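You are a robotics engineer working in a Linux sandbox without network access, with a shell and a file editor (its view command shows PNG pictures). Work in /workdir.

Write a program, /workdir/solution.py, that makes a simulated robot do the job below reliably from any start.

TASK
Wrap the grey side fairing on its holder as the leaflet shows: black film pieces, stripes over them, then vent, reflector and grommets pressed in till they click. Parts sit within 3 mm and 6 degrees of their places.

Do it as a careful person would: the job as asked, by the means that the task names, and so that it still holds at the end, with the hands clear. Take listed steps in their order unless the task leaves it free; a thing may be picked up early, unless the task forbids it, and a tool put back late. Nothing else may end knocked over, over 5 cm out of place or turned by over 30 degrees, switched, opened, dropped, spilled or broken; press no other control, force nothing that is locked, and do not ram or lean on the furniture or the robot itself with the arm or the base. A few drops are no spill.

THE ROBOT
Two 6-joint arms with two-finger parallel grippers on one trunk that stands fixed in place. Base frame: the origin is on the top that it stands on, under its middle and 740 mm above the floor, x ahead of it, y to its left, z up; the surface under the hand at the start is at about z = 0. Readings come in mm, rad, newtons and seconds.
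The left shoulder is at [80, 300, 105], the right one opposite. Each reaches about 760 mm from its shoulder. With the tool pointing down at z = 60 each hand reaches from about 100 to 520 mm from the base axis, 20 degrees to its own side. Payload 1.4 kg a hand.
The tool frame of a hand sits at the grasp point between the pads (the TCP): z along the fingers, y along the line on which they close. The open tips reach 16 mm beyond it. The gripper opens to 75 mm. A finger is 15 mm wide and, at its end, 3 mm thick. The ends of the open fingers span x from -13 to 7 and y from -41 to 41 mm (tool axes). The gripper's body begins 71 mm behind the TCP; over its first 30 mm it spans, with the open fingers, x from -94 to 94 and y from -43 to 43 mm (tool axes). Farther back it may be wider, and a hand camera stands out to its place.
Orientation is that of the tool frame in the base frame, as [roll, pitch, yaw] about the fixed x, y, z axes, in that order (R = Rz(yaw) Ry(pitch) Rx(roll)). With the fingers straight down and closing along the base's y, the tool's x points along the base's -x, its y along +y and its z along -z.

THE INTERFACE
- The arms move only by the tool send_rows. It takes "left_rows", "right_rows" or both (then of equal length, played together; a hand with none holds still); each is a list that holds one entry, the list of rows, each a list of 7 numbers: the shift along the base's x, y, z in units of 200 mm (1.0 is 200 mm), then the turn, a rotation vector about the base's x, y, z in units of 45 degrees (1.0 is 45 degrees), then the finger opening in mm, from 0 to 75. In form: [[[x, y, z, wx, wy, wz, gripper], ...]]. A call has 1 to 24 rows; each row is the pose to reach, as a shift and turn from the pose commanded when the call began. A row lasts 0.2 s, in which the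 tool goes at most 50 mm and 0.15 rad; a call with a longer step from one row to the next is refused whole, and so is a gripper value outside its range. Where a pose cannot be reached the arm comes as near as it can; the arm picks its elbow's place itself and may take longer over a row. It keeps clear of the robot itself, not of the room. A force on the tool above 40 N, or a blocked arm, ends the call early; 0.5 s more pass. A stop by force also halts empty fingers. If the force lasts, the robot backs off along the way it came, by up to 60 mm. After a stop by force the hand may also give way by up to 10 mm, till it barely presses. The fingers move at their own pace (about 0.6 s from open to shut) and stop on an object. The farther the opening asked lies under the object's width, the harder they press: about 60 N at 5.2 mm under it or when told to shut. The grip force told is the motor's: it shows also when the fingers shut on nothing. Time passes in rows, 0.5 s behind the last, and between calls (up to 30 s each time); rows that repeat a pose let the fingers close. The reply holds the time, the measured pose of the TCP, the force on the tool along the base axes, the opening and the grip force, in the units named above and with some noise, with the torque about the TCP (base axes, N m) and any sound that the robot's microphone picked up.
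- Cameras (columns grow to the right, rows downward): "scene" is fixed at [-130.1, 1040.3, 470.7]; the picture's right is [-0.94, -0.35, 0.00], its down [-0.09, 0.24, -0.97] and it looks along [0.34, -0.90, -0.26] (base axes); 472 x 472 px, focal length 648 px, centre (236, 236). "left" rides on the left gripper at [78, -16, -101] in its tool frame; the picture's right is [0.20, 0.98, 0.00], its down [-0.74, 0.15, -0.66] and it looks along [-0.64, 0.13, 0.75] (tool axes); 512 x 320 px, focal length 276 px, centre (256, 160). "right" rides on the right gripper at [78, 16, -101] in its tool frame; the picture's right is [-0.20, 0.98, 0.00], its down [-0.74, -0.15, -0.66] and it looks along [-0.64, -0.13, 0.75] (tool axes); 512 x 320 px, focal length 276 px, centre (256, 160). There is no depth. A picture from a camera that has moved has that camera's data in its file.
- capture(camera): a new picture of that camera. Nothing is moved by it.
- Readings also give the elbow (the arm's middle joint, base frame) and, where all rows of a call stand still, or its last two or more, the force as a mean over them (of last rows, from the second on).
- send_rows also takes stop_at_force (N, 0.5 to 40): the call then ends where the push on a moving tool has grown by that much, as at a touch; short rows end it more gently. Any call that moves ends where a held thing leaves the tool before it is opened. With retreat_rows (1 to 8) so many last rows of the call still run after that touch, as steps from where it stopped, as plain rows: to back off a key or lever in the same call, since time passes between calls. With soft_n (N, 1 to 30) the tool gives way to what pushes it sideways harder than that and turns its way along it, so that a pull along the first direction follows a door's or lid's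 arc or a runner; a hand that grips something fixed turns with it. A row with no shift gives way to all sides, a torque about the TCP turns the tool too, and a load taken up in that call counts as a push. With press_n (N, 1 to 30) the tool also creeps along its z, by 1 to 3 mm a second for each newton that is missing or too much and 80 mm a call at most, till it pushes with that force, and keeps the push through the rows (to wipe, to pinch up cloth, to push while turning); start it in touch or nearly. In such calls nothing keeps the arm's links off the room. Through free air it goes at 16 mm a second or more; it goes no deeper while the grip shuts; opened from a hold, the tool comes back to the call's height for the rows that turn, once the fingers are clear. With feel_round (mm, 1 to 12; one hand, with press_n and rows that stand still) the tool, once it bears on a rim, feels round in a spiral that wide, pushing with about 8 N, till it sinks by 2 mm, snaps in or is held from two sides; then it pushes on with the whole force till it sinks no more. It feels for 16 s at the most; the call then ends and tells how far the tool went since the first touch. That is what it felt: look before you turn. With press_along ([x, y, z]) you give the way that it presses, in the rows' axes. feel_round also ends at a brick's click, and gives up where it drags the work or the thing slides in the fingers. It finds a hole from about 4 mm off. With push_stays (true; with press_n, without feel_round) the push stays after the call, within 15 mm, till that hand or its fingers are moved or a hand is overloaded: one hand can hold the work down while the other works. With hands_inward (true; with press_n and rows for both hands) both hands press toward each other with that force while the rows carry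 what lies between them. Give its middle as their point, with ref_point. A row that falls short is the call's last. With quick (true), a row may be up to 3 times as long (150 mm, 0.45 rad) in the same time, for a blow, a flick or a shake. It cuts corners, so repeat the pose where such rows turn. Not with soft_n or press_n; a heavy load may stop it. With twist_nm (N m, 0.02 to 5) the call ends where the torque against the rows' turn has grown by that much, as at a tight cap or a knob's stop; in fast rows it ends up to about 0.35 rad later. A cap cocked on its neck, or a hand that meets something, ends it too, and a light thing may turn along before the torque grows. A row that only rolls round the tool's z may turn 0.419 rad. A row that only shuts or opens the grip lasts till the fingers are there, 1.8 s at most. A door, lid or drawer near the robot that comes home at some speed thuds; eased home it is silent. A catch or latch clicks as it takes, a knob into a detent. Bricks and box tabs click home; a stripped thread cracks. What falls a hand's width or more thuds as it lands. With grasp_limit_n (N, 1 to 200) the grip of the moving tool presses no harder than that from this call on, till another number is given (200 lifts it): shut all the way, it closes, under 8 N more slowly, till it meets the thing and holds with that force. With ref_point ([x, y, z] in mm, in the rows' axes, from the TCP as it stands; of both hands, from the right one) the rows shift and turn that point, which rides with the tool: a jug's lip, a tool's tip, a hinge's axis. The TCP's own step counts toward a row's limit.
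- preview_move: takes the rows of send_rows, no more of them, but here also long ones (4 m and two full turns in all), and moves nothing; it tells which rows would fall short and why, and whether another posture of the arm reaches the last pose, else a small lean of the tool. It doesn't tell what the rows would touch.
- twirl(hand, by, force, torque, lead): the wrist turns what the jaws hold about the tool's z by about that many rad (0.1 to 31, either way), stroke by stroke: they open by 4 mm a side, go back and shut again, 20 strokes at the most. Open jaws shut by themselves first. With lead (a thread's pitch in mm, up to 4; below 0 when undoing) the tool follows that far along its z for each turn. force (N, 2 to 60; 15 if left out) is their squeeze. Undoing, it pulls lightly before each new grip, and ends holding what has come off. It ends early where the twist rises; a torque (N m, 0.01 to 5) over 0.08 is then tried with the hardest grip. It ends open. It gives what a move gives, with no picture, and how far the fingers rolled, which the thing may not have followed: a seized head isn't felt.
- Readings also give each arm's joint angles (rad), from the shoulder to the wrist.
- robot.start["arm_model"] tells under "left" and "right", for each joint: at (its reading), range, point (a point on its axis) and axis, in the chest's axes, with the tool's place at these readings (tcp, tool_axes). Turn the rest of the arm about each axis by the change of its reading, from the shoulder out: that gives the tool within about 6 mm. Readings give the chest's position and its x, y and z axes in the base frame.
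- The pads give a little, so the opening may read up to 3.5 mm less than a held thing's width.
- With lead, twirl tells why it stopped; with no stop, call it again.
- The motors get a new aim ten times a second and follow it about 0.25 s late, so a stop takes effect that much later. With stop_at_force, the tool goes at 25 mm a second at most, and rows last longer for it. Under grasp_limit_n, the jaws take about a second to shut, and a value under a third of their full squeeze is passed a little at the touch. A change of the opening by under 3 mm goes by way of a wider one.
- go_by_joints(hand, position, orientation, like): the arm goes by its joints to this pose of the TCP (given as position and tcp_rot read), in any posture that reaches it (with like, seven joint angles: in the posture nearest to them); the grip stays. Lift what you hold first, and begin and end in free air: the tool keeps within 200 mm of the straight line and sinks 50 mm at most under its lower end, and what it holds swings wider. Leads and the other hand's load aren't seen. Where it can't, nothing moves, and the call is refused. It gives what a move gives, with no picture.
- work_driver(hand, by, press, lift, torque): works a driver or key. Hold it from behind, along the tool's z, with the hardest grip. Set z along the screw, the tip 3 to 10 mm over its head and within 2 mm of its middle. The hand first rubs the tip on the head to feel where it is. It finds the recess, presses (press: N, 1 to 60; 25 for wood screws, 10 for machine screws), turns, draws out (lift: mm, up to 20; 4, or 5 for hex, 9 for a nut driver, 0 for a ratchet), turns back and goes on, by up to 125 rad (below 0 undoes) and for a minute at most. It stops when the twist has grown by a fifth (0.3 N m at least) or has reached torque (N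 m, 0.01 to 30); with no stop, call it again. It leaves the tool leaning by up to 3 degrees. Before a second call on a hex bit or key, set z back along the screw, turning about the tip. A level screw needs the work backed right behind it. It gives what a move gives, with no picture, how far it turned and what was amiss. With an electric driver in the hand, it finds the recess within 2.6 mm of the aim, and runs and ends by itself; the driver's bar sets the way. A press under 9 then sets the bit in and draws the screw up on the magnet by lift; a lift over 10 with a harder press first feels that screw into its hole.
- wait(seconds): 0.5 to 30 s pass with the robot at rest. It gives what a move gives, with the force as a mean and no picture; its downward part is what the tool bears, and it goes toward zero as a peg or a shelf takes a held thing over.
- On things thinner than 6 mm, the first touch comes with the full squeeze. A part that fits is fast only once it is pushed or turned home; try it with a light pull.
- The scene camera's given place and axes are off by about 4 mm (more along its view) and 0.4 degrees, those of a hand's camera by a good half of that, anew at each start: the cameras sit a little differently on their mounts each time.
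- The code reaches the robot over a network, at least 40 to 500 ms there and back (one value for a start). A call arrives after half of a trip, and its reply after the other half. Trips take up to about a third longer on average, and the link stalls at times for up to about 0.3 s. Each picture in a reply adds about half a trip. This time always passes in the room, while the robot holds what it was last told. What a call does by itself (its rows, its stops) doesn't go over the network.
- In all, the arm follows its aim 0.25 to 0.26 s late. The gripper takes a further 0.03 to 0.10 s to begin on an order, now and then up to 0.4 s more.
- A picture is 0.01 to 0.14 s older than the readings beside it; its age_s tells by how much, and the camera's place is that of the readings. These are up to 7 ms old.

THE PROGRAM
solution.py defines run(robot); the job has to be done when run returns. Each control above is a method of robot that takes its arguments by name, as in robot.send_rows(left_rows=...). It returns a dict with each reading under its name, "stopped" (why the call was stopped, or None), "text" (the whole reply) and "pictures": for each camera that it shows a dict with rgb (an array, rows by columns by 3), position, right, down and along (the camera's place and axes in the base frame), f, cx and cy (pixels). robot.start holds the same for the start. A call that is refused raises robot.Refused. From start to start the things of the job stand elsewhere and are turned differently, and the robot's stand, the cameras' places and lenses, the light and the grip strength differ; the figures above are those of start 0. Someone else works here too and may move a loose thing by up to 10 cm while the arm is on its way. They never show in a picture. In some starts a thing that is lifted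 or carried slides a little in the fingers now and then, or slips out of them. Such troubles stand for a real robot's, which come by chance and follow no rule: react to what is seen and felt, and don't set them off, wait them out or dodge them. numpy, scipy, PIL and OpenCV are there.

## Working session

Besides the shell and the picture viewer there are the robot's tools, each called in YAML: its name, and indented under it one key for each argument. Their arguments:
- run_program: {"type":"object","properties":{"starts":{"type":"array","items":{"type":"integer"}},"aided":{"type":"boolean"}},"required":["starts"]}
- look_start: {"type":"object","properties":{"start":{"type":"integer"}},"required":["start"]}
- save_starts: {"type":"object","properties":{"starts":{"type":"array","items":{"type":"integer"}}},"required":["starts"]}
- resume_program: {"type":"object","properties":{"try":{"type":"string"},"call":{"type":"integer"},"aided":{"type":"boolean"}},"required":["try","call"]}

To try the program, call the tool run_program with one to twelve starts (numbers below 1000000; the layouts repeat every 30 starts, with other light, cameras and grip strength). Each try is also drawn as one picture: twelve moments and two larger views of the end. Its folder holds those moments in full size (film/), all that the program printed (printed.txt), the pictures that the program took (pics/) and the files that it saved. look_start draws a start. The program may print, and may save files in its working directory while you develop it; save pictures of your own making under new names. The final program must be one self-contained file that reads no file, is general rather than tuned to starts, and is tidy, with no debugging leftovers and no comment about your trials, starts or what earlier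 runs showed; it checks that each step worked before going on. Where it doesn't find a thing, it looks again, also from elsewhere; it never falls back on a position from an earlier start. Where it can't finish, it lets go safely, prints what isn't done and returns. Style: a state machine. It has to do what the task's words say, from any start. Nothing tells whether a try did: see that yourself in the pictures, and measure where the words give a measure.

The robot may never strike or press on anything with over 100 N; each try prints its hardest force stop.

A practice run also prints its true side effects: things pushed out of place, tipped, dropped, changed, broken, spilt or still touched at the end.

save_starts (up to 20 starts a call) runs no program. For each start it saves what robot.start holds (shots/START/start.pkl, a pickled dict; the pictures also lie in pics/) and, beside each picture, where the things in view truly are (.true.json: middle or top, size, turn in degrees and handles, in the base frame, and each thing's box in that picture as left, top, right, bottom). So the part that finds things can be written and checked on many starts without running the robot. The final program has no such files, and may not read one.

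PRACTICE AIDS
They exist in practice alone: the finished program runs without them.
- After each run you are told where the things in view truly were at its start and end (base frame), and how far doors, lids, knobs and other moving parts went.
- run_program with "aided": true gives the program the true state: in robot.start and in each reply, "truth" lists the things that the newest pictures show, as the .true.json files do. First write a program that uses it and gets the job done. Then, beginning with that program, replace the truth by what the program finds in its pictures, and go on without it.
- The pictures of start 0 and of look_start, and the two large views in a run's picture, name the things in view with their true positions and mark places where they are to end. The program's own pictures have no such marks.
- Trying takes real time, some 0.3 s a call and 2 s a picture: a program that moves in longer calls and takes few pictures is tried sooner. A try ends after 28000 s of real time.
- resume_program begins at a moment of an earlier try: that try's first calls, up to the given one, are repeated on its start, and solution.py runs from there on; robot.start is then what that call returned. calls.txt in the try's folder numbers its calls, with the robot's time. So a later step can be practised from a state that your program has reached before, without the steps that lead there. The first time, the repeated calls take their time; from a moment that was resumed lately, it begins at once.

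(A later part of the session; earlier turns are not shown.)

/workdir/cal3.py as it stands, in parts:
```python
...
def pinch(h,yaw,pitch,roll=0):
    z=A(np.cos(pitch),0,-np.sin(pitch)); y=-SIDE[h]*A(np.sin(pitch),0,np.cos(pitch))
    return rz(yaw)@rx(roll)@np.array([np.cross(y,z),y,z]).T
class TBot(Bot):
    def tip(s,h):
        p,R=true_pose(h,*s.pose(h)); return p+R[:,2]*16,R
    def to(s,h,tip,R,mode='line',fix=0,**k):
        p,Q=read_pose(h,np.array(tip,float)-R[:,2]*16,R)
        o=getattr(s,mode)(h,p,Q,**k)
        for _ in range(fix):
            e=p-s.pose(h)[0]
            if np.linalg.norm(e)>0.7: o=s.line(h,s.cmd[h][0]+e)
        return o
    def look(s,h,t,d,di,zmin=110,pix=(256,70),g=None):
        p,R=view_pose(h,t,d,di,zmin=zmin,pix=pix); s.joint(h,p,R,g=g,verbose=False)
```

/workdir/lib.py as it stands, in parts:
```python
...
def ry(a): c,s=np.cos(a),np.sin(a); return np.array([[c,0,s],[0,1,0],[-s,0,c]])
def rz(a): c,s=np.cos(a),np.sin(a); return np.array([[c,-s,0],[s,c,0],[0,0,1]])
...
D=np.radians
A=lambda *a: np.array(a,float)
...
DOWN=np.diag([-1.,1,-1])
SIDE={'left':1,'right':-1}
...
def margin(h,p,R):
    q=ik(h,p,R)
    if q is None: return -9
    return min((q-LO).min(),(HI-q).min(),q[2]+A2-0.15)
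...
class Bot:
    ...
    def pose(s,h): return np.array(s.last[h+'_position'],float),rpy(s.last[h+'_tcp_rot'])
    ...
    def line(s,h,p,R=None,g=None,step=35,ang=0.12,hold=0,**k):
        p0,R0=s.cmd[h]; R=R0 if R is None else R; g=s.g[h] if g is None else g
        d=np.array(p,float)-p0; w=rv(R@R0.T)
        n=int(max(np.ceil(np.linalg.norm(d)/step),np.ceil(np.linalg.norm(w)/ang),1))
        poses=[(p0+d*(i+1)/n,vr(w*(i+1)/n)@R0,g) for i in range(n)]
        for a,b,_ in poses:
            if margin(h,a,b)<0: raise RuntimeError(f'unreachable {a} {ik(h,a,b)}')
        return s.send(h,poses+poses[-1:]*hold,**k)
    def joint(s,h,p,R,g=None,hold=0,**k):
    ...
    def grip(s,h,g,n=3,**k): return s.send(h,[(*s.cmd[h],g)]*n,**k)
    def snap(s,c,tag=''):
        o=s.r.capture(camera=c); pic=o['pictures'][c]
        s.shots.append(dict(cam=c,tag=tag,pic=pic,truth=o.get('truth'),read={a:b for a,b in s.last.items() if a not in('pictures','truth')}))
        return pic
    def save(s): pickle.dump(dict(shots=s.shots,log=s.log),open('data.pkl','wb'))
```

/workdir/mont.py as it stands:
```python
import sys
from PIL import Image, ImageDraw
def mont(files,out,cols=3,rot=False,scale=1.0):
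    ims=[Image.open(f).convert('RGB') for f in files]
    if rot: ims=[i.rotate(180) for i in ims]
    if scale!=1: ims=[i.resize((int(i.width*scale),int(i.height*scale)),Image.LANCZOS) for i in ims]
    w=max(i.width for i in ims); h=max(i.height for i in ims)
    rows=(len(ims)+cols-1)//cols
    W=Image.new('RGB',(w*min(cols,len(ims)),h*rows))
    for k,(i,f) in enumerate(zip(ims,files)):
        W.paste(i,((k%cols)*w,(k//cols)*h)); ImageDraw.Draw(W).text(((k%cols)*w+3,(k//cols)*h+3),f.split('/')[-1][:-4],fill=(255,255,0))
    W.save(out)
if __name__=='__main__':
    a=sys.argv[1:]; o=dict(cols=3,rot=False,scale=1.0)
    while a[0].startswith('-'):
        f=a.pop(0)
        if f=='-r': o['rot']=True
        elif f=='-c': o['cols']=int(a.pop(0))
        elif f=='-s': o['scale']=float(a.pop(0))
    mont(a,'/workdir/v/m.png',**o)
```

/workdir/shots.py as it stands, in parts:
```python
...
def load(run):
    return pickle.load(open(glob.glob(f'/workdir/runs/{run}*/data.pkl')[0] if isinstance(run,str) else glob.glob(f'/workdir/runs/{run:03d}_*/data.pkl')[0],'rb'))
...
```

run_program:
  starts: [3]
  aided: true

```text
start 3: the program ran to its end; ended at 86 s after 83 calls; force stops 0; side effects: none; picture: runs/010_start3/film.png
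truly, at the start (base frame, mm): long black film piece middle [434.0, -257.0, 70.0], turned 180.0 degrees; teal vinyl stripe middle [402.0, -413.0, 70.0], turned 180.0 degrees; tapered black film piece middle [429.0, 196.0, 70.0], turned 0.0 degrees; red vinyl stripe middle [391.0, 354.0, 70.0], turned 0.0 degrees; pointed black film piece middle [390.0, 277.0, 70.0], turned 0.0 degrees; short black film piece middle [380.0, -337.0, 70.0], turned 180.0 degrees; black vent grille middle [193.0, 224.0, 10.0], turned 10.0 degrees; orange reflector middle [343.0, 241.0, 10.0], turned 175.0 degrees; rubber grommet middle [345.0, 146.0, 9.0], turned 39.0 degrees; rubber grommet middle [547.0, 66.0, 9.0], turned -1.0 degrees; rubber grommet middle [481.0, -183.0, 16.0], turned -51.0 degrees; liner block middle [459.0, 270.0, 35.0], turned -90.0 degrees; liner block middle [459.0, -330.0, 35.0], turned -90.0 degrees; orange felt squeegee middle [237.0, -358.0, 5.0], turned -59.0 degrees; stepped side panel middle [394.0, -520.0, 64.0], turned -90.0 degrees; grey side fairing middle [318.0, -41.0, 27.0], turned -90.0 degrees
truly, at the end (base frame, mm): long black film piece middle [290.0, -39.0, 38.0], turned -90.0 degrees; teal vinyl stripe middle [377.0, -413.0, 70.0], turned -179.0 degrees; tapered black film piece middle [429.0, 196.0, 70.0], turned 0.0 degrees; red vinyl stripe middle [391.0, 354.0, 70.0], turned 0.0 degrees; pointed black film piece middle [390.0, 277.0, 70.0], turned 0.0 degrees; short black film piece middle [354.0, -337.0, 70.0], turned -179.0 degrees; black vent grille middle [193.0, 224.0, 10.0], turned 10.0 degrees; orange reflector middle [343.0, 241.0, 10.0], turned 175.0 degrees; rubber grommet middle [345.0, 146.0, 9.0], turned 39.0 degrees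; rubber grommet middle [547.0, 66.0, 9.0], turned -1.0 degrees; rubber grommet middle [481.0, -183.0, 16.0], turned -51.0 degrees; grey side fairing middle [317.0, -42.0, 27.0], turned -90.0 degrees; orange felt squeegee middle [237.0, -358.0, 5.0], turned -59.0 degrees; liner block middle [433.0, -328.0, 35.0], turned -89.0 degrees; fittings board middle [481.0, -31.0, 8.0], turned -95.0 degrees; liner block middle [459.0, 270.0, 35.0], turned -90.0 degrees
 -1.83 -1.41] [-0.09  0.15 -0.49] F [ 1.2 -0.4  0.5] g 0.0 54.0 
hover [278.94 -52.95 198.58] [([300.0, -42.0, 135.0], -153.0, 81, [59.0, 210.0])]
61.3 right cmd [261.44 -64.52 195.21] err [ 0.46 -0.08 -0.21] [-0.07  0.18 -0.01] F [ 1.9 -0.9  1.2] g 0.0 53.2 
x10z170 [266.29 -51.1  169.77] [([286.0, -31.0, 110.0], -124.0, 66, [40.0, 181.0])]
63.5 right cmd [263.52 -64.23 175.2 ] err [-0.62 -0.97  0.5 ] [ 0.03  0.02 -0.21] F [-0.5 -0.1  1.1] g 0.0 53.9 
x10z150 [267.34 -51.98 150.5 ] [([284.0, -21.0, 101.0], -108.0, 48, [39.0, 162.0])]
65.7 right cmd [265.75 -74.   155.18] err [-0.85  0.2   0.02] [-0.1   0.25 -0.18] F [ 0.2 -0.5  1.4] g 0.0 53.6 
x20z130 [269.05 -60.87 129.98] [([285.0, -10.0, 89.0], -111.0, 53, [36.0, 141.0])]
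68.6 right cmd [269.44 -93.77 125.17] err [-0.14  0.47 -0.07] [-0.17  0.04 -0.21] F [1.1 0.  0.6] g 0.0 53.7 
x40z100 [272.82 -80.64  99.91] [([286.0, -21.0, 72.0], -103.0, 39, [32.0, 112.0])]
71.2 right cmd [ 273.5  -108.57   95.22] err [ 1.3  -0.73  1.18] [-0.24 -0.04 -0.19] F [-2.3  0.2  0.3] g 0.0 54.0 
x55z70 [277.26 -96.78  71.21] [([287.0, -30.0, 57.0], -95.0, 23, [31.0, 84.0])]
73.2 right cmd [ 275.71 -115.5    80.23] err [2.49 0.6  1.67] [-0.12 -0.25 -0.08] F [-0.7  0.6  1.7] g 0.0 53.5 
x62z55 [ 280.02 -102.37   56.74] [([288.0, -33.0, 50.0], -91.0, 20, [31.0, 70.0])]
75.2 right cmd [ 276.07 -128.84   80.1 ] err [2.13 2.14 1.6 ] [ 0.35 -0.56  0.2 ] F [0.3 1.4 0.5] g 0.0 53.5 
x75z55 [ 279.73 -113.67   56.71] [([288.0, -44.0, 50.0], -92.0, 21, [31.0, 69.0])]
77.2 right cmd [ 276.37 -113.38   75.27] err [ 1.83 -4.32 -1.17] [-1.48 -0.53 -1.13] F [-0.4 -1.   1.5] g 0.0 53.3 
x60z50 [ 280.1  -105.91   48.83] [([289.0, -39.0, 46.0], -81.0, 32, [31.0, 62.0])]
79.0 right cmd [ 277.82 -113.21   65.32] err [ 2.18 -0.89  1.98] [-0.17 -0.63 -0.38] F [ 0.3 -1.7  3.6] g 0.0 53.3 
x60z40 [ 281.43 -101.87   42.09] [([289.0, -33.0, 43.0], -90.0, 19, [30.0, 55.0])]
80.9 right cmd [ 277.82 -113.21   65.32] err [1.68 0.71 3.88] [ 0.33 -0.67  0.15] F [ 0.5 -0.2  1.6] g 13.9 0.1 
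open [ 280.9  -100.03   44.02] [([289.0, -34.0, 41.0], -90.0, 19, [30.0, 52.0])]
83.5 right cmd [ 279.25 -144.18   66.93] err [-0.75  0.68 -1.63] [-0.16  0.24  0.09] F [-0.5  0.1 -0.7] g 13.9 0.0 
out [ 278.61 -130.45   40.31] [([290.0, -39.0, 38.0], -90.0, 19, [30.0, 45.0])]
85.4 right cmd [ 278.21 -165.09  124.5 ] err [-1.11  0.79 -2.9 ] [-0.22  0.35  0.21] F [ 3.2 -0.5 -0.9] g 13.9 0.0 
away [ 278.19 -150.35   97.02] [([290.0, -39.0, 38.0], -90.0, 19, [30.0, 45.0])]
```

```bash
cd /workdir; head -52 runs/010_start3/printed.txt | cut -c1-130 | grep -v -E '^(left_|right_|chest)'; python3 shots.py 10 0:26:2 -c 4 -s 0.9 -r -o m1; python3 shots.py 10 1:26:4 -c 4 -s 0.8
```

```text
1.4 left cmd [397.7 295.9 182.7] err [-0.1  0.3 -3.1] [-0.23  0.56  0.06] F [-3.3  0.2 -2.5] g 75.0 0.1 
2.7 right cmd [ 399.2 -295.2  189.1] err [-1.   0.3 -2.3] [0.13 0.67 0.17] F [-2.8 -0.9 -2.3] g 75.0 0.0 
6.2 right cmd [ 318.31 -256.26  163.78] err [-0.81  0.86  0.12] [-0.2   0.29  0.44] F [ 2.  -1.3  2.8] g 30.3 0.1 
7.6 right cmd [ 313.05 -255.93   93.87] err [-0.45  0.93  1.33] [-0.04 -0.01  0.29] F [-0.2 -1.4  2. ] g 30.3 0.1 
hold tests
8.5 right cmd [ 313.05 -255.93   93.87] err [-0.45  0.93  1.73] [-0.04 -0.01  0.29] F [ 0.1 -0.4  1. ] g 30.3 0.1 
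9.4 right cmd [ 313.05 -255.93   93.87] err [-0.55  0.93  1.63] [-0.04 -0.01  0.29] F [-0.7 -0.5  1.4] g 30.3 0.1 
10.4 right cmd [ 313.05 -255.93   93.87] err [-0.55  0.93  1.63] [-0.04 -0.01  0.29] F [-1.2  0.   0.3] g 30.3 0.1 
11.9 right cmd [ 313.05 -255.93   93.87] err [-0.55  0.93  1.53] [-0.04 -0.01  0.29] F [-0.3 -0.9  0.5] g 30.3 0.1 
13.4 right cmd [ 313.05 -255.93   93.87] err [-0.55  0.93  1.43] [ 0.07 -0.01  0.29] F [ 0.2 -0.5  0.5] g 30.3 0.0 
[-0.65  0.93  1.33] t: 16.1
17.3 right cmd [ 313.05 -255.93   93.87] err [-0.95  0.63  0.13] [0.07 0.04 0.01] F [-0.4  0.9 -0.1] g 12.2 0.1 
18.2 right cmd [ 313.05 -255.93   93.87] err [-0.95  0.63  0.13] [0.07 0.04 0.01] F [-0.4  0.5 -0.8] g 12.2 0.0 
19.4 right cmd [ 313.05 -255.93   93.87] err [-0.95  0.83  0.13] [0.07 0.04 0.01] F [-0.3  0.   0. ] g 0.0 39.5 
20.3 right cmd [ 313.05 -255.93   93.87] err [-0.95  0.83  0.13] [0.07 0.04 0.01] F [-0.7  0.6  0.2] g 0.0 38.4 
21.4 right cmd [ 313.05 -255.93   93.87] err [-0.95  0.93  0.13] [0.07 0.04 0.13] F [ 0.5 -0.8  0.1] g 29.9 0.1 
23.0 right cmd [ 313.05 -255.93   93.87] err [-0.85  0.73  0.13] [0.07 0.04 0.01] F [-1.4  0.8  0.5] g 12.1 0.0 
24.5 right cmd [ 313.05 -255.93   93.87] err [-0.95  0.83  0.13] [0.07 0.04 0.13] F [ 0.4 -0.1  0.7] g 0.0 41.8 
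26.0 right cmd [ 313.05 -255.93   93.87] err [-0.95  1.03  0.13] [0.07 0.04 0.13] F [-0.2 -0.1  0.4] g 20.1 0.0 
small steps
27.0 right cmd [ 313.05 -255.93   94.87] err [-0.85  0.23 -0.87] [0.08 0.16 0.03] F [0.6 0.1 0.1] g 20.1 0.2 
27.9 right cmd [ 313.05 -255.93   95.87] err [-0.85  0.33 -1.37] [0.08 0.16 0.03] F [-0.2  0.5 -0.1] g 20.1 0.0 
28.8 right cmd [ 313.05 -255.93   96.87] err [-0.85  0.13 -2.07] [0.08 0.16 0.03] F [-1.3  0.1 -1.3] g 20.1 0.0 
29.8 right cmd [ 313.05 -255.93   97.87] err [-0.55  0.03 -1.47] [0.08 0.16 0.03] F [-1.1  2.2 -2.7] g 20.1 0.0 
30.7 right cmd [ 313.05 -255.93   98.87] err [-0.55  0.13 -2.37] [0.08 0.16 0.03] F [ 0.7  1.2 -1. ] g 20.1 0.2 
31.6 right cmd [ 313.05 -255.93   97.87] err [-0.55  0.13 -1.27] [0.08 0.16 0.03] F [ 0.6  0.4 -0.7] g 20.1 0.1 
32.6 right cmd [ 313.05 -255.93   96.87] err [-0.65  0.33 -0.37] [0.08 0.16 0.03] F [-1.  -0.5 -1. ] g 20.1 0.1 
33.5 right cmd [ 313.05 -255.93   95.87] err [-0.65  0.43  0.53] [0.08 0.16 0.03] F [0.6 0.  1.6] g 20.1 0.0 
34.4 right cmd [ 313.05 -255.93   94.87] err [-0.75  0.03  0.33] [0.08 0.27 0.04] F [-1.3  0.7 -0.9] g 20.1 0.1 
35.4 right cmd [ 313.05 -255.93   93.87] err [-0.85  0.33  1.63] [0.08 0.16 0.03] F [0.3 0.4 1.5] g 20.1 0.1 
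36.3 right cmd [ 314.05 -255.93   93.87] err [-1.05  0.63  1.23] [ 0.07 -0.07  0.11] F [ 0.1 -0.1  0.8] g 20.1 0.0 
37.2 right cmd [ 315.05 -255.93   93.87] err [-1.55  0.03  0.83] [0.07 0.04 0.01] F [-0.5  0.3 -0.5] g 20.1 0.1 
```

View /workdir/v/m1.png

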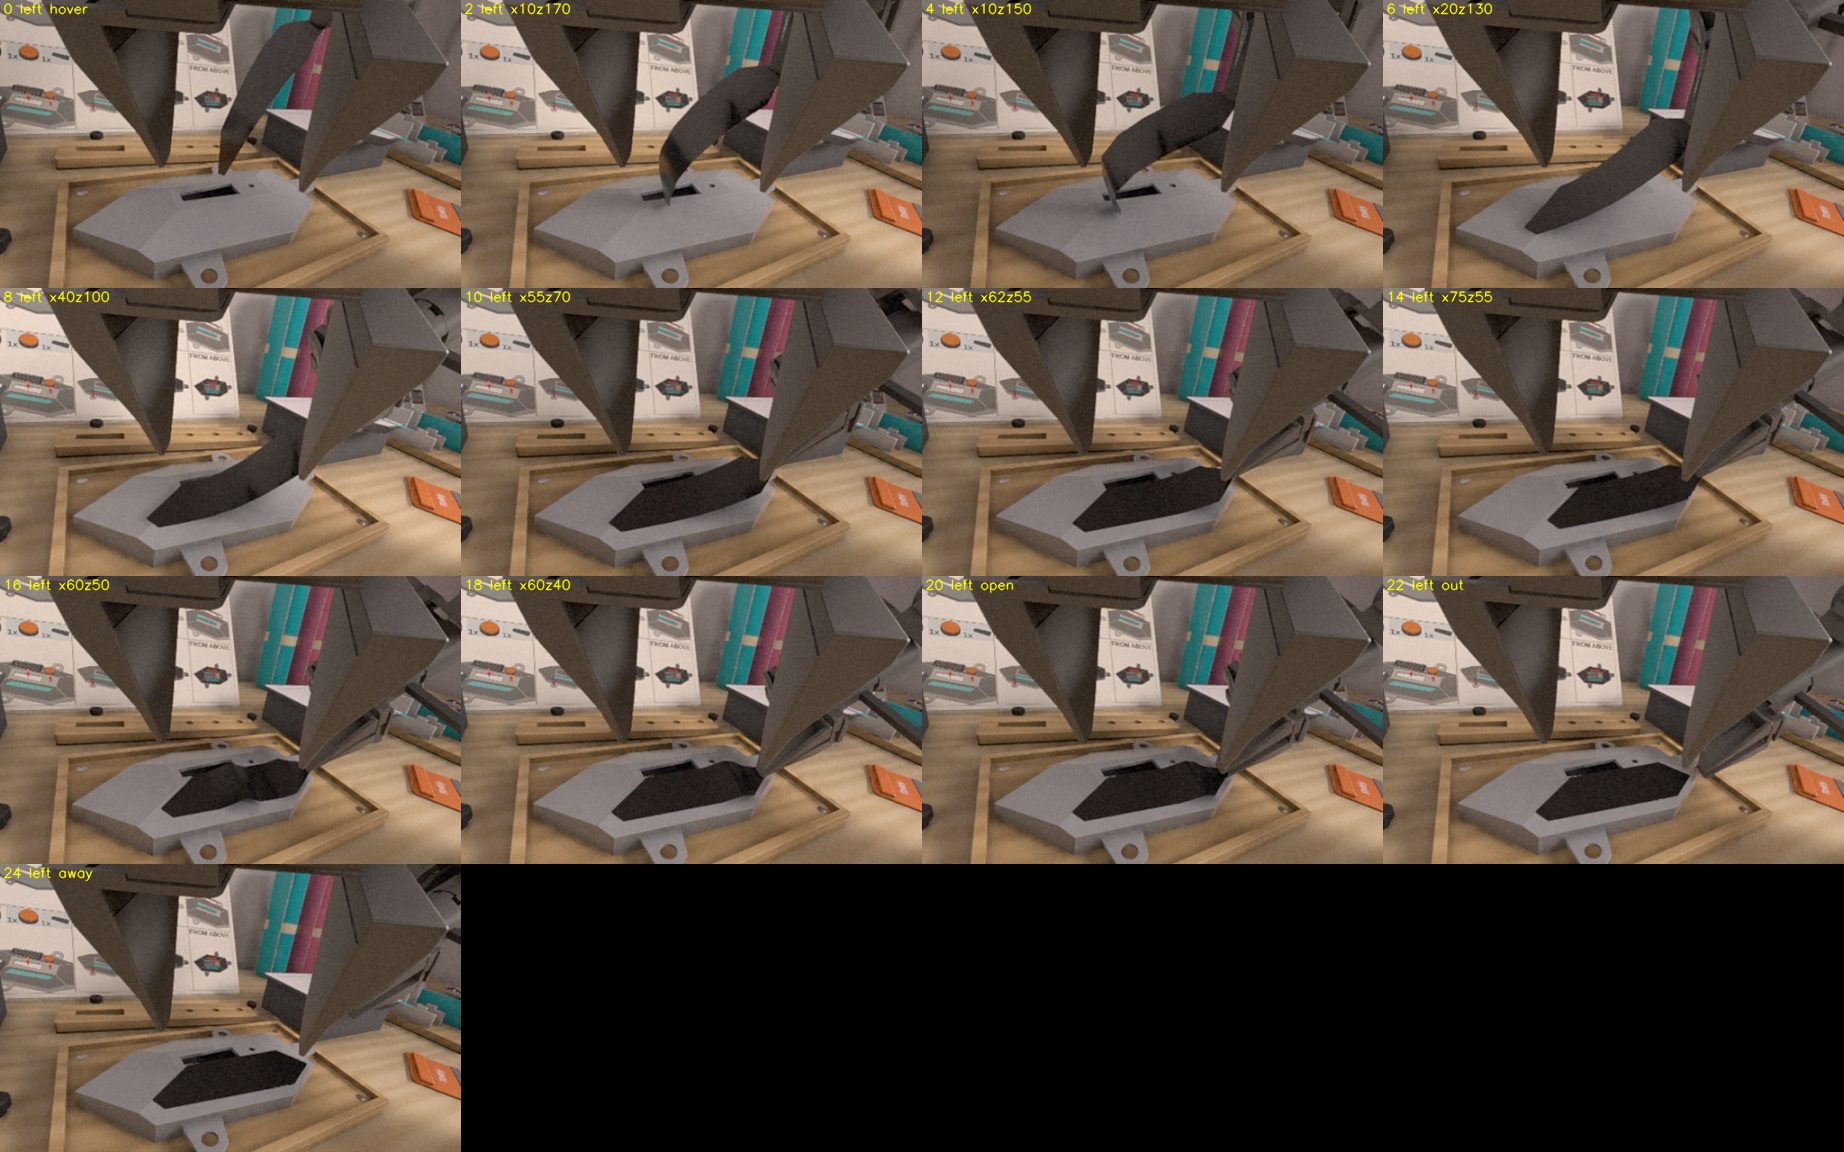

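View /workdir/v/m.png

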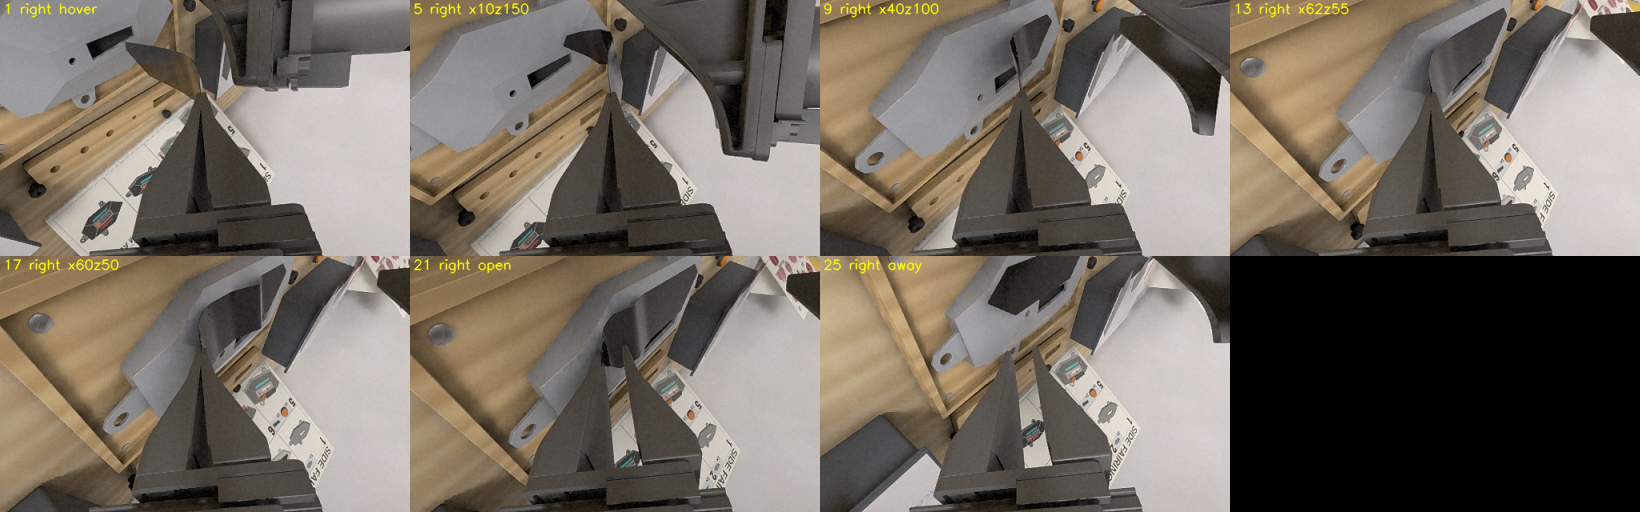

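```bash
cd /workdir; grep -E '^(3[6-9]|4[0-9]|5[0-9])\.' runs/010_start3/printed.txt | cut -c1-140; python3 - <<'E'
from shots import *
d=load(10)
for s in d['shots'][::4]: print(s['tag'],[(t['name'][:5],t['centre'],t['yaw']) for t in s['truth'] if 'block' in t['name'] or 'fairing' in t['name']])
E
ls runs/010_start3/film; python3 mont.py -c 4 -s 0.9 runs/010_start3/film/0[4-7]*.png
```

```text
36.3 right cmd [ 314.05 -255.93   93.87] err [-1.05  0.63  1.23] [ 0.07 -0.07  0.11] F [ 0.1 -0.1  0.8] g 20.1 0.0 
37.2 right cmd [ 315.05 -255.93   93.87] err [-1.55  0.03  0.83] [0.07 0.04 0.01] F [-0.5  0.3 -0.5] g 20.1 0.1 
38.2 right cmd [ 316.05 -255.93   93.87] err [-1.65  0.13 -0.47] [0.08 0.27 0.04] F [-0.3  1.5  0.5] g 20.1 0.0 
39.1 right cmd [ 317.05 -255.93   93.87] err [-1.95  0.13 -1.07] [ 0.09  0.44 -0.06] F [-2.4  1.7 -2.3] g 20.1 0.0 
40.0 right cmd [ 317.05 -254.93   93.87] err [-1.45 -0.07 -0.87] [0.08 0.27 0.15] F [ 0.2  0.8 -0.9] g 20.1 0.0 
41.0 right cmd [ 317.05 -253.93   93.87] err [-1.55  0.53 -0.97] [0.08 0.27 0.27] F [-1.2  0.  -0.1] g 20.1 0.1 
41.9 right cmd [ 317.05 -252.93   93.87] err [-1.35 -0.07 -0.57] [-0.04  0.16  0.26] F [ 0.3 -2.1 -0.8] g 20.1 0.1 
42.8 right cmd [ 317.05 -251.93   93.87] err [-1.25  0.53 -0.47] [-0.04  0.16  0.31] F [ 0.7 -0.2  0. ] g 20.1 0.1 
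43.8 right cmd [ 315.05 -253.93   93.87] err [ 0.15 -0.17  0.43] [0.07 0.04 0.01] F [1.9 1.2 0.6] g 20.1 0.0 
44.7 right cmd [ 313.05 -255.93   93.87] err [ 0.55 -0.17  1.73] [ 0.06 -0.13 -0.06] F [-1.   1.2  1.1] g 20.1 0.1 
46.4 right cmd [ 359.84 -257.03   93.5 ] err [-4.34  0.63 -3.9 ] [0.11 1.29 0.14] F [-2.1 -1.3  0.1] g 20.1 0.6 
47.6 right cmd [ 359.84 -257.03   93.5 ] err [-0.44  0.53  2.1 ] [ 0.38 -0.37  0.06] F [-3.   0.2  1. ] g 0.0 53.7 
50.3 right cmd [ 364.31 -257.5   212.92] err [-0.51  0.8  -2.22] [ 0.05 -0.18  0.21] F [-1.1  0.4 -1.8] g 0.0 53.4 
51.6 right cmd [ 329.18 -236.36  253.89] err [ 0.02 -0.34 -2.69] [-0.35 -0.13  0.32] F [ 0.  -1.4 -0.8] g 0.0 53.8 
53.4 left cmd [330. 120. 190.] err [ 1.9 -3.6 -0.3] [-0.37 -0.13 -0.42] F [ 2.6 -1.4  1.8] g 75.0 0.2 
58.7 right cmd [275.33 -65.27 225.01] err [-0.63 -1.83 -1.41] [-0.09  0.15 -0.49] F [ 1.2 -0.4  0.5] g 0.0 54.0 
hover [('grey ', [318.0, -41.0, 27.0], -90.0), ('liner', [459.0, 270.0, 35.0], -90.0), ('liner', [433.0, -328.0, 35.0], -89.0)]
x10z150 [('grey ', [318.0, -41.0, 27.0], -90.0), ('liner', [433.0, -328.0, 35.0], -89.0), ('liner', [459.0, 270.0, 35.0], -90.0)]
x40z100 [('grey ', [318.0, -41.0, 27.0], -90.0), ('liner', [433.0, -328.0, 35.0], -89.0), ('liner', [459.0, 270.0, 35.0], -90.0)]
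x62z55 [('grey ', [317.0, -41.0, 27.0], -90.0), ('liner', [433.0, -328.0, 35.0], -89.0), ('liner', [459.0, 270.0, 35.0], -90.0)]
x60z50 [('grey ', [317.0, -40.0, 27.0], -90.0), ('liner', [433.0, -328.0, 35.0], -89.0), ('liner', [459.0, 270.0, 35.0], -90.0)]
open [('grey ', [317.0, -40.0, 27.0], -90.0), ('liner', [433.0, -328.0, 35.0], -89.0), ('liner', [459.0, 270.0, 35.0], -90.0)]
away [('grey ', [317.0, -42.0, 27.0], -90.0), ('liner', [433.0, -328.0, 35.0], -89.0), ('liner', [459.0, 270.0, 35.0], -90.0)]
00_0s.png
01_6s.png
02_17s.png
03_23s.png
04_34s.png
05_40s.png
06_52s.png
07_59s.png
08_69s.png
09_75s.png
10_86s.png
11_86s.png
```

```bash
cd /workdir; grep -n -E ' (73|74)\.[0-9] s' runs/010_start3/calls.txt; cat > solution.py <<'E'
import sys; sys.path.insert(0,'/workdir')
from cal3 import *
def W(x,y,z): return A(318+y,-41-x,z)
def run(robot):
    b=TBot(robot); b.g['right']=0
    try:
        h='right'; Rp=pinch(h,D(90),D(40),D(-18.8)); home=b.cmd['left']
        def see(t):
            b.snap('left',t)
            print('>>',t,b.tip(h)[0],[(x['centre'],x['yaw'],x['tilt'],x['foot_top_z']) for x in b.shots[-1]['truth'] if 'long' in x['name'] or 'grey' in x['name']])
        def pull(t):
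            b.line(h,b.cmd[h][0]+A(0,-5,0)); see(t)
        see('start')
        b.last=robot.wait(seconds=20); pull('after wait')
        Rl=ry(D(-18.8))@rz(D(-30))@DOWN; n=-Rl[:,2]
        for F in (1,5):
            P=W(-55,-32,36)
            b.to('left',P+n*40,Rl,'joint',g=0); b.to('left',P+n*8,Rl,fix=1); see('pre')
            o=b.grip('left',0,8,press_n=F); print('tip',b.tip('left')[0]-P,(b.tip('left')[0]-P)@n); see('press')
            b.cmd['left']=b.pose('left')
            b.line('left',b.cmd['left'][0]+n*30); b.joint('left',*home,g=75); see(f'pressed{F}'); pull(f'pull{F}')
        for dz in (20,20,20,20,20):
            b.line(h,b.cmd[h][0]+A(0,dz*.45,dz),step=8); see('lift')
    finally: b.save()
E
```

```text
63:63 73.2 s send_rows
64:64 73.4 s capture
65:65 73.8 s capture
```

resume_program:
  try: "010_start3"
  call: 63
  aided: true

```text
start 3: the program ran to its end; ended at 125 s after 36 calls; force stops 0; side effects: wp front is still touched; picture: runs/011_start3/film.png
truly, at the start (base frame, mm): long black film piece middle [434.0, -257.0, 70.0], turned 180.0 degrees; teal vinyl stripe middle [402.0, -413.0, 70.0], turned 180.0 degrees; tapered black film piece middle [429.0, 196.0, 70.0], turned 0.0 degrees; red vinyl stripe middle [391.0, 354.0, 70.0], turned 0.0 degrees; pointed black film piece middle [390.0, 277.0, 70.0], turned 0.0 degrees; short black film piece middle [380.0, -337.0, 70.0], turned 180.0 degrees; black vent grille middle [193.0, 224.0, 10.0], turned 10.0 degrees; orange reflector middle [343.0, 241.0, 10.0], turned 175.0 degrees; rubber grommet middle [345.0, 146.0, 9.0], turned 39.0 degrees; rubber grommet middle [547.0, 66.0, 9.0], turned -1.0 degrees; rubber grommet middle [481.0, -183.0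, 16.0], turned -51.0 degrees; liner block middle [459.0, 270.0, 35.0], turned -90.0 degrees; liner block middle [459.0, -330.0, 35.0], turned -90.0 degrees; orange felt squeegee middle [237.0, -358.0, 5.0], turned -59.0 degrees; stepped side panel middle [394.0, -520.0, 64.0], turned -90.0 degrees; grey side fairing middle [318.0, -41.0, 27.0], turned -90.0 degrees
truly, at the end (base frame, mm): long black film piece middle [299.0, -31.0, 102.0], turned -120.0 degrees; teal vinyl stripe middle [377.0, -413.0, 70.0], turned -179.0 degrees; tapered black film piece middle [429.0, 196.0, 70.0], turned 0.0 degrees; red vinyl stripe middle [391.0, 354.0, 70.0], turned 0.0 degrees; pointed black film piece middle [390.0, 277.0, 70.0], turned 0.0 degrees; short black film piece middle [354.0, -337.0, 70.0], turned -179.0 degrees; black vent grille middle [193.0, 224.0, 10.0], turned 10.0 degrees; orange reflector middle [343.0, 241.0, 10.0], turned 175.0 degrees; rubber grommet middle [345.0, 146.0, 9.0], turned 39.0 degrees; rubber grommet middle [547.0, 66.0, 9.0], turned -1.0 degrees; rubber grommet middle [481.0, -183.0, 16.0], turned -51.0 degrees; grey side fairing middle [318.0, -41.0, 27.0], turned -90.0 degrees; fittings board middle [481.0, -31.0, 8.0], turned -95.0 degrees; orange felt squeegee middle [237.0, -358.0, 5.0], turned -59.0 degrees; liner block middle [433.0, -328.0, 35.0], turned -89.0 degrees; liner block middle [459.0, 270.0, 35.0], turned -90.0 degrees
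6 -1.1 ] [-0.31  0.26 -0.24] F [-0.4  0.7 -0.2] g 0.0 39.9 
109.0 left cmd [276.34  12.14  62.3 ] err [ 0.56 -0.24 -0.8 ] [-0.15  0.1  -0.  ] F [0.4 0.  0.2] g 0.0 39.8 
109.9 left cmd [275.79  12.38  63.1 ] err [ 0.71 -0.38 -1.6 ] [-0.15  0.1  -0.  ] F [ 0.1 -0.6  0.8] g 0.0 39.8 
>> pre [ 278.13 -110.39   56.73] [([287.0, -41.0, 50.0], -90.0, 19, [30.0, 69.0]), ([317.0, -42.0, 27.0], -90.0, 0, [12.0, 42.0])]
112.6 left cmd [275.79  12.38  63.1 ] err [ 3.91 -0.28 -9.9 ] [-0.37 -0.03 -0.09] F [-1.1  0.2  3.7] g 0.0 39.6 
tip [ 0.78 -0.06 -1.49] -1.6637831014072992
>> press [ 278.13 -110.48   56.74] [([287.0, -41.0, 50.0], -90.0, 19, [30.0, 69.0]), ([317.0, -42.0, 27.0], -90.0, 0, [12.0, 42.0])]
113.9 left cmd [270.03  12.1   81.6 ] err [  1.67   1.8  -13.3 ] [ 0.92  0.7  -0.  ] F [-0.3  0.1 -1.3] g 0.0 40.0 
115.3 left cmd [238.4  16.9 130.2] err [ 3.6  1.9 -9.9] [0.64 0.22 0.36] F [ 1.7 -3.4  1.9] g 74.8 0.1 
>> pressed5 [ 278.13 -110.39   56.73] [([287.0, -41.0, 50.0], -90.0, 19, [30.0, 69.0]), ([317.0, -42.0, 27.0], -90.0, 0, [12.0, 42.0])]
116.6 right cmd [ 278.1 -130.2   81.9] err [-1.2  3.8  1.3] [ 1.15 -0.25  0.71] F [3.1 3.8 0.3] g 0.0 53.6 
>> pull5 [ 278.25 -113.06   58.23] [([286.0, -43.0, 50.0], -93.0, 21, [30.0, 70.0]), ([317.0, -42.0, 27.0], -90.0, 0, [12.0, 42.0])]
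118.2 right cmd [ 278.1 -121.2  101.9] err [-5.9 -0.4 -4. ] [0.44 0.72 0.73] F [-1.4  1.5 -1. ] g 0.0 53.4 
>> lift [ 274.01 -108.57   72.76] [([284.0, -41.0, 57.0], -96.0, 26, [30.0, 85.0]), ([317.0, -42.0, 27.0], -90.0, 0, [12.0, 42.0])]
119.9 right cmd [ 278.1 -112.2  121.9] err [-8.8 -1.8 -6.8] [0.11 1.66 0.8 ] F [-0.1 -0.1 -0.3] g 0.0 53.9 
>> lift [ 271.54 -101.06   89.86] [([283.0, -37.0, 67.0], -99.0, 33, [32.0, 101.0]), ([318.0, -42.0, 28.0], -90.0, 1, [11.0, 45.0])]
121.6 right cmd [ 278.1 -103.2  141.9] err [-10.8  -1.4  -7.7] [0.18 2.8  0.92] F [-0.9 -0.1 -2.4] g 0.0 54.1 
>> lift [269.8  -91.5  108.87] [([281.0, -32.0, 77.0], -102.0, 41, [34.0, 119.0]), ([319.0, -42.0, 29.0], -90.0, 2, [10.0, 47.0])]
123.3 right cmd [278.1 -94.2 161.9] err [-6.4 -2.3 -5.2] [-0.11  1.62  0.29] F [ 0.9  0.3 -0.2] g 0.0 53.5 
>> lift [275.14 -83.21 131.62] [([292.0, -31.0, 91.0], -109.0, 51, [39.0, 142.0]), ([318.0, -41.0, 27.0], -90.0, 0, [12.0, 42.0])]
125.0 right cmd [278.1 -85.2 181.9] err [-2.9 -0.9 -3.6] [0.25 0.33 0.17] F [-1.2 -0.6 -1.4] g 0.0 53.3 
>> lift [279.35 -72.36 153.49] [([299.0, -31.0, 102.0], -120.0, 61, [40.0, 164.0]), ([318.0, -41.0, 27.0], -90.0, 0, [12.0, 42.0])]
```

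```bash
cd /workdir; head -24 runs/011_start3/printed.txt | cut -c1-170; python3 shots.py 11 -c 4 -s 0.9 -r
```

```text
>> start [ 279.91 -102.67   56.74] [([288.0, -33.0, 50.0], -91.0, 19, [31.0, 70.0]), ([317.0, -41.0, 27.0], -90.0, 0, [12.0, 42.0])]
95.2 right cmd [ 278.1 -120.2   81.9] err [-0.1  2.1  0.5] [ 0.48 -0.21  0.25] F [ 0.4  2.9 -0.1] g 0.0 53.6 
>> after wait [ 279.73 -105.26   57.32] [([288.0, -35.0, 50.0], -93.0, 22, [31.0, 70.0]), ([317.0, -42.0, 27.0], -90.0, 0, [12.0, 42.0])]
97.4 left cmd [266.04  12.44  92.7 ] err [-1.94  0.96  1.9 ] [-0.66  0.01 -0.52] F [-0.2  1.  -0.2] g 0.0 42.1 
98.3 left cmd [276.34  12.14  62.3 ] err [-1.44 -0.64  3.1 ] [-0.49 -0.02 -0.36] F [-0.2  1.3  1. ] g 0.0 42.4 
99.3 left cmd [277.79  12.78  59.2 ] err [-1.39 -1.58  3.7 ] [-0.56 -0.11 -0.24] F [0.1 0.9 0.9] g 0.0 41.4 
>> pre [ 279.73 -105.17   57.32] [([288.0, -35.0, 50.0], -92.0, 21, [31.0, 70.0]), ([317.0, -42.0, 27.0], -90.0, 0, [12.0, 42.0])]
101.9 left cmd [277.79  12.78  59.2 ] err [ 0.91 -0.58 -4.4 ] [-0.4  -0.08 -0.32] F [ 0.7 -2.1  0.7] g 0.0 42.2 
tip [-0.21  0.01  0.1 ] 0.16459352843003436
>> press [ 279.72 -105.27   57.22] [([288.0, -35.0, 50.0], -93.0, 21, [31.0, 70.0]), ([317.0, -42.0, 27.0], -90.0, 0, [12.0, 42.0])]
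103.2 left cmd [269.03  12.2   83.2 ] err [ 0.37  0.5  -6.9 ] [ 0.44  0.47 -0.14] F [ 1.7 -2.   0.6] g 0.0 41.4 
104.5 left cmd [238.4  16.9 130.2] err [ 1.  -0.4 -3.9] [ 0.46 -0.   -0.04] F [-1.2 -2.5  0.7] g 75.0 0.2 
>> pressed1 [ 279.72 -105.27   57.22] [([288.0, -35.0, 50.0], -93.0, 21, [31.0, 70.0]), ([317.0, -42.0, 27.0], -90.0, 0, [12.0, 42.0])]
105.8 right cmd [ 278.1 -125.2   81.9] err [-1.4  1.7 -0.1] [ 0.66 -0.05  0.46] F [ 0.1  0.7 -0.8] g 0.0 53.3 
>> pull1 [ 278.13 -110.48   56.74] [([287.0, -41.0, 50.0], -90.0, 19, [30.0, 70.0]), ([317.0, -42.0, 27.0], -90.0, 0, [12.0, 42.0])]
108.0 left cmd [266.04  12.44  92.7 ] err [-0.04  0.86 -1.1 ] [-0.31  0.26 -0.24] F [-0.4  0.7 -0.2] g 0.0 39.9 
109.0 left cmd [276.34  12.14  62.3 ] err [ 0.56 -0.24 -0.8 ] [-0.15  0.1  -0.  ] F [0.4 0.  0.2] g 0.0 39.8 
109.9 left cmd [275.79  12.38  63.1 ] err [ 0.71 -0.38 -1.6 ] [-0.15  0.1  -0.  ] F [ 0.1 -0.6  0.8] g 0.0 39.8 
>> pre [ 278.13 -110.39   56.73] [([287.0, -41.0, 50.0], -90.0, 19, [30.0, 69.0]), ([317.0, -42.0, 27.0], -90.0, 0, [12.0, 42.0])]
112.6 left cmd [275.79  12.38  63.1 ] err [ 3.91 -0.28 -9.9 ] [-0.37 -0.03 -0.09] F [-1.1  0.2  3.7] g 0.0 39.6 
tip [ 0.78 -0.06 -1.49] -1.6637831014072992
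>> press [ 278.13 -110.48   56.74] [([287.0, -41.0, 50.0], -90.0, 19, [30.0, 69.0]), ([317.0, -42.0, 27.0], -90.0, 0, [12.0, 42.0])]
113.9 left cmd [270.03  12.1   81.6 ] err [  1.67   1.8  -13.3 ] [ 0.92  0.7  -0.  ] F [-0.3  0.1 -1.3] g 0.0 40.0 
115.3 left cmd [238.4  16.9 130.2] err [ 3.6  1.9 -9.9] [0.64 0.22 0.36] F [ 1.7 -3.4  1.9] g 74.8 0.1 
```

View /workdir/v/m.png

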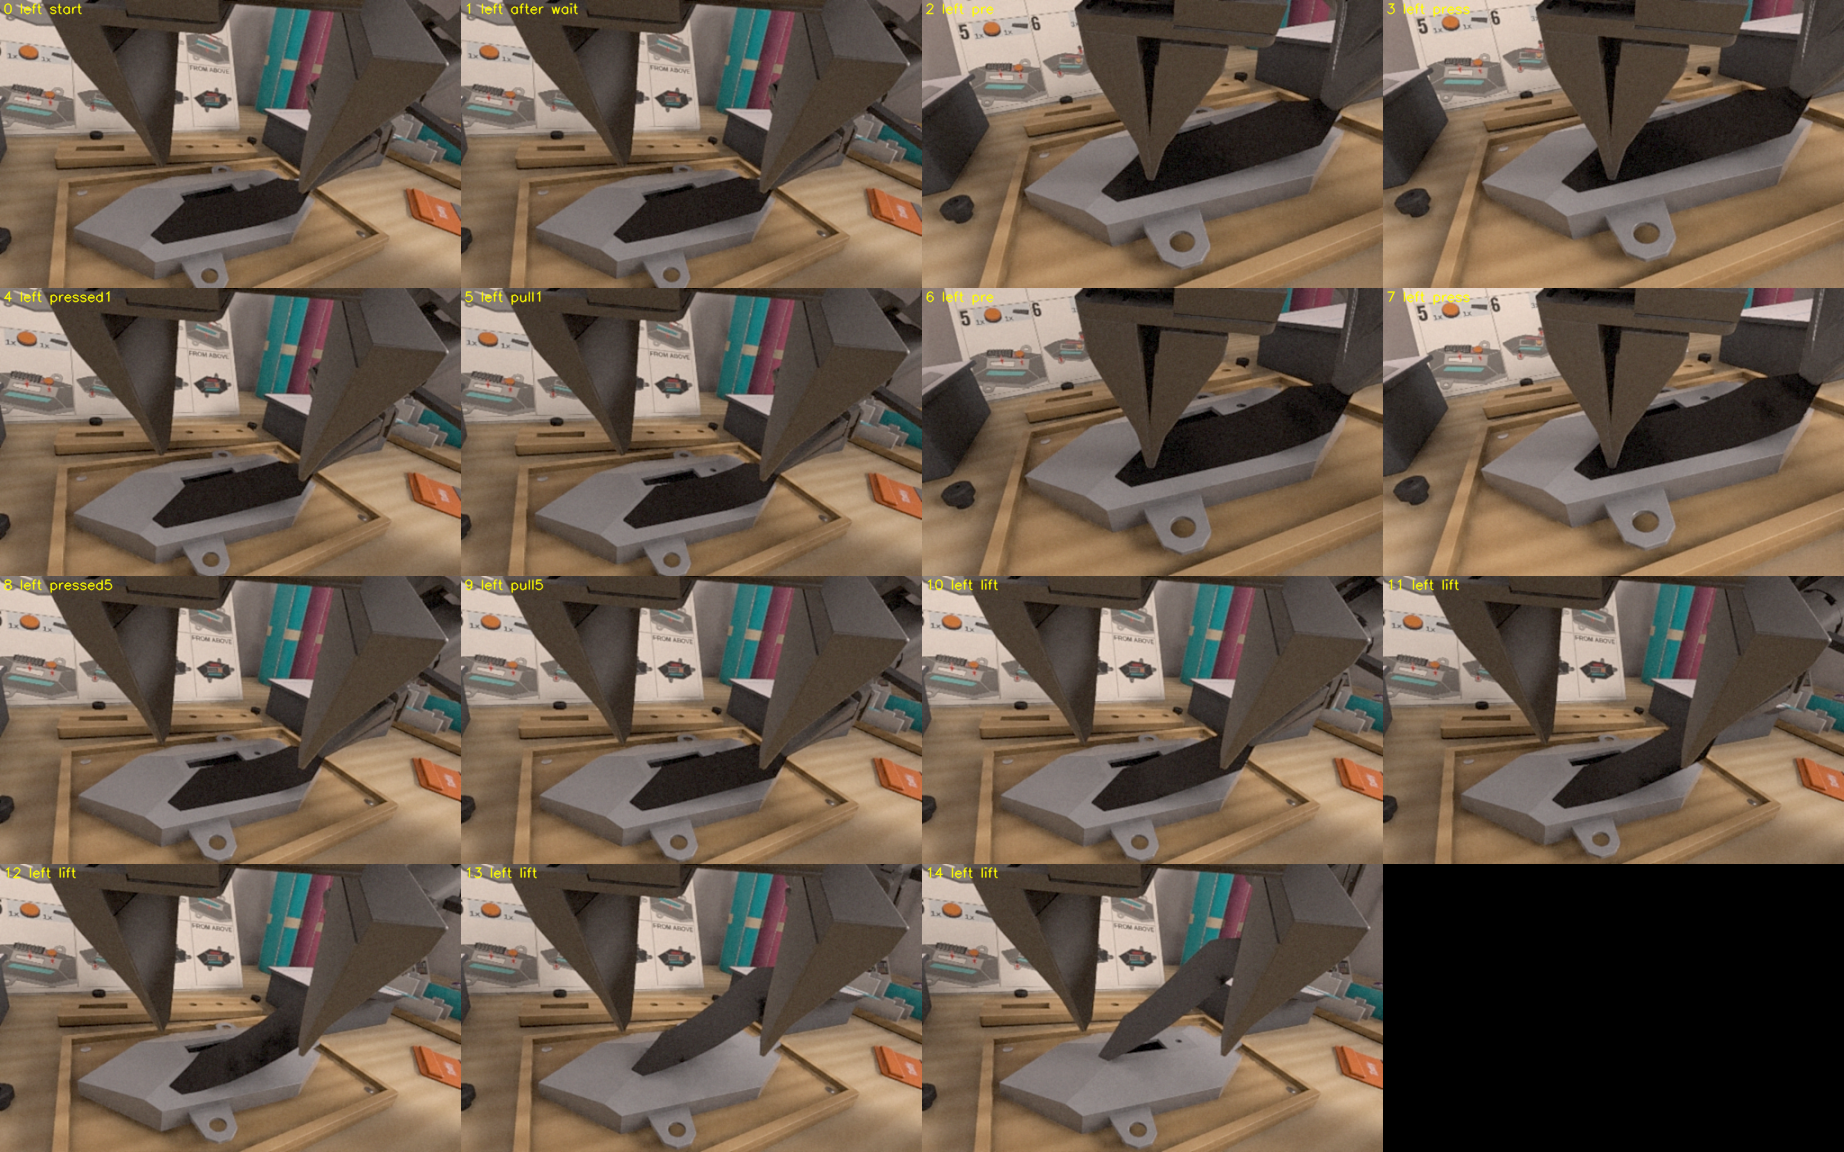

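```bash
cd /workdir
cat > solution.py <<'E'
import sys; sys.path.insert(0,'/workdir')
from cal3 import *
def run(robot):
    b=TBot(robot)
    try:
        for h in SIDE:
            p,R=b.pose(h); b.line(h,p+A(0,0,30),ry(D(-5))@R)
        for h in SIDE:
            b.line(h,A(420,SIDE[h]*280+(-20),140),ry(D(-5))@DOWN)
            for g in (75,50,25,10,0):
                b.grip(h,g,2,verbose=False); b.snap(h,f'g{g}')
            b.line(h,b.cmd[h][0]+A(0,0,50),ry(D(-20))@DOWN,g=75)
        b.joint('left',A(330,100,140),DOWN)
        b.joint('right',A(330,-200,190),ry(D(-20))@DOWN)
        b.look('right',(340,100,200),300,(0,1,0),zmin=90,pix=(256,90))
        for ro,g in ((0,75),(-45,75),(-75,75),(-75,0),(45,75),(100,75),(135,75),(135,0)):
            R=rz(D(ro-40))@DOWN; w=A(340,100,140+166)
            if margin('left',w+R@TOOL,R)<0.02: print('skip',ro); continue
            b.joint('left',w+R@TOOL,R,g=g); b.snap('right',f'ro{ro}')
    finally: b.save()
E
```

```text
(no output)
```

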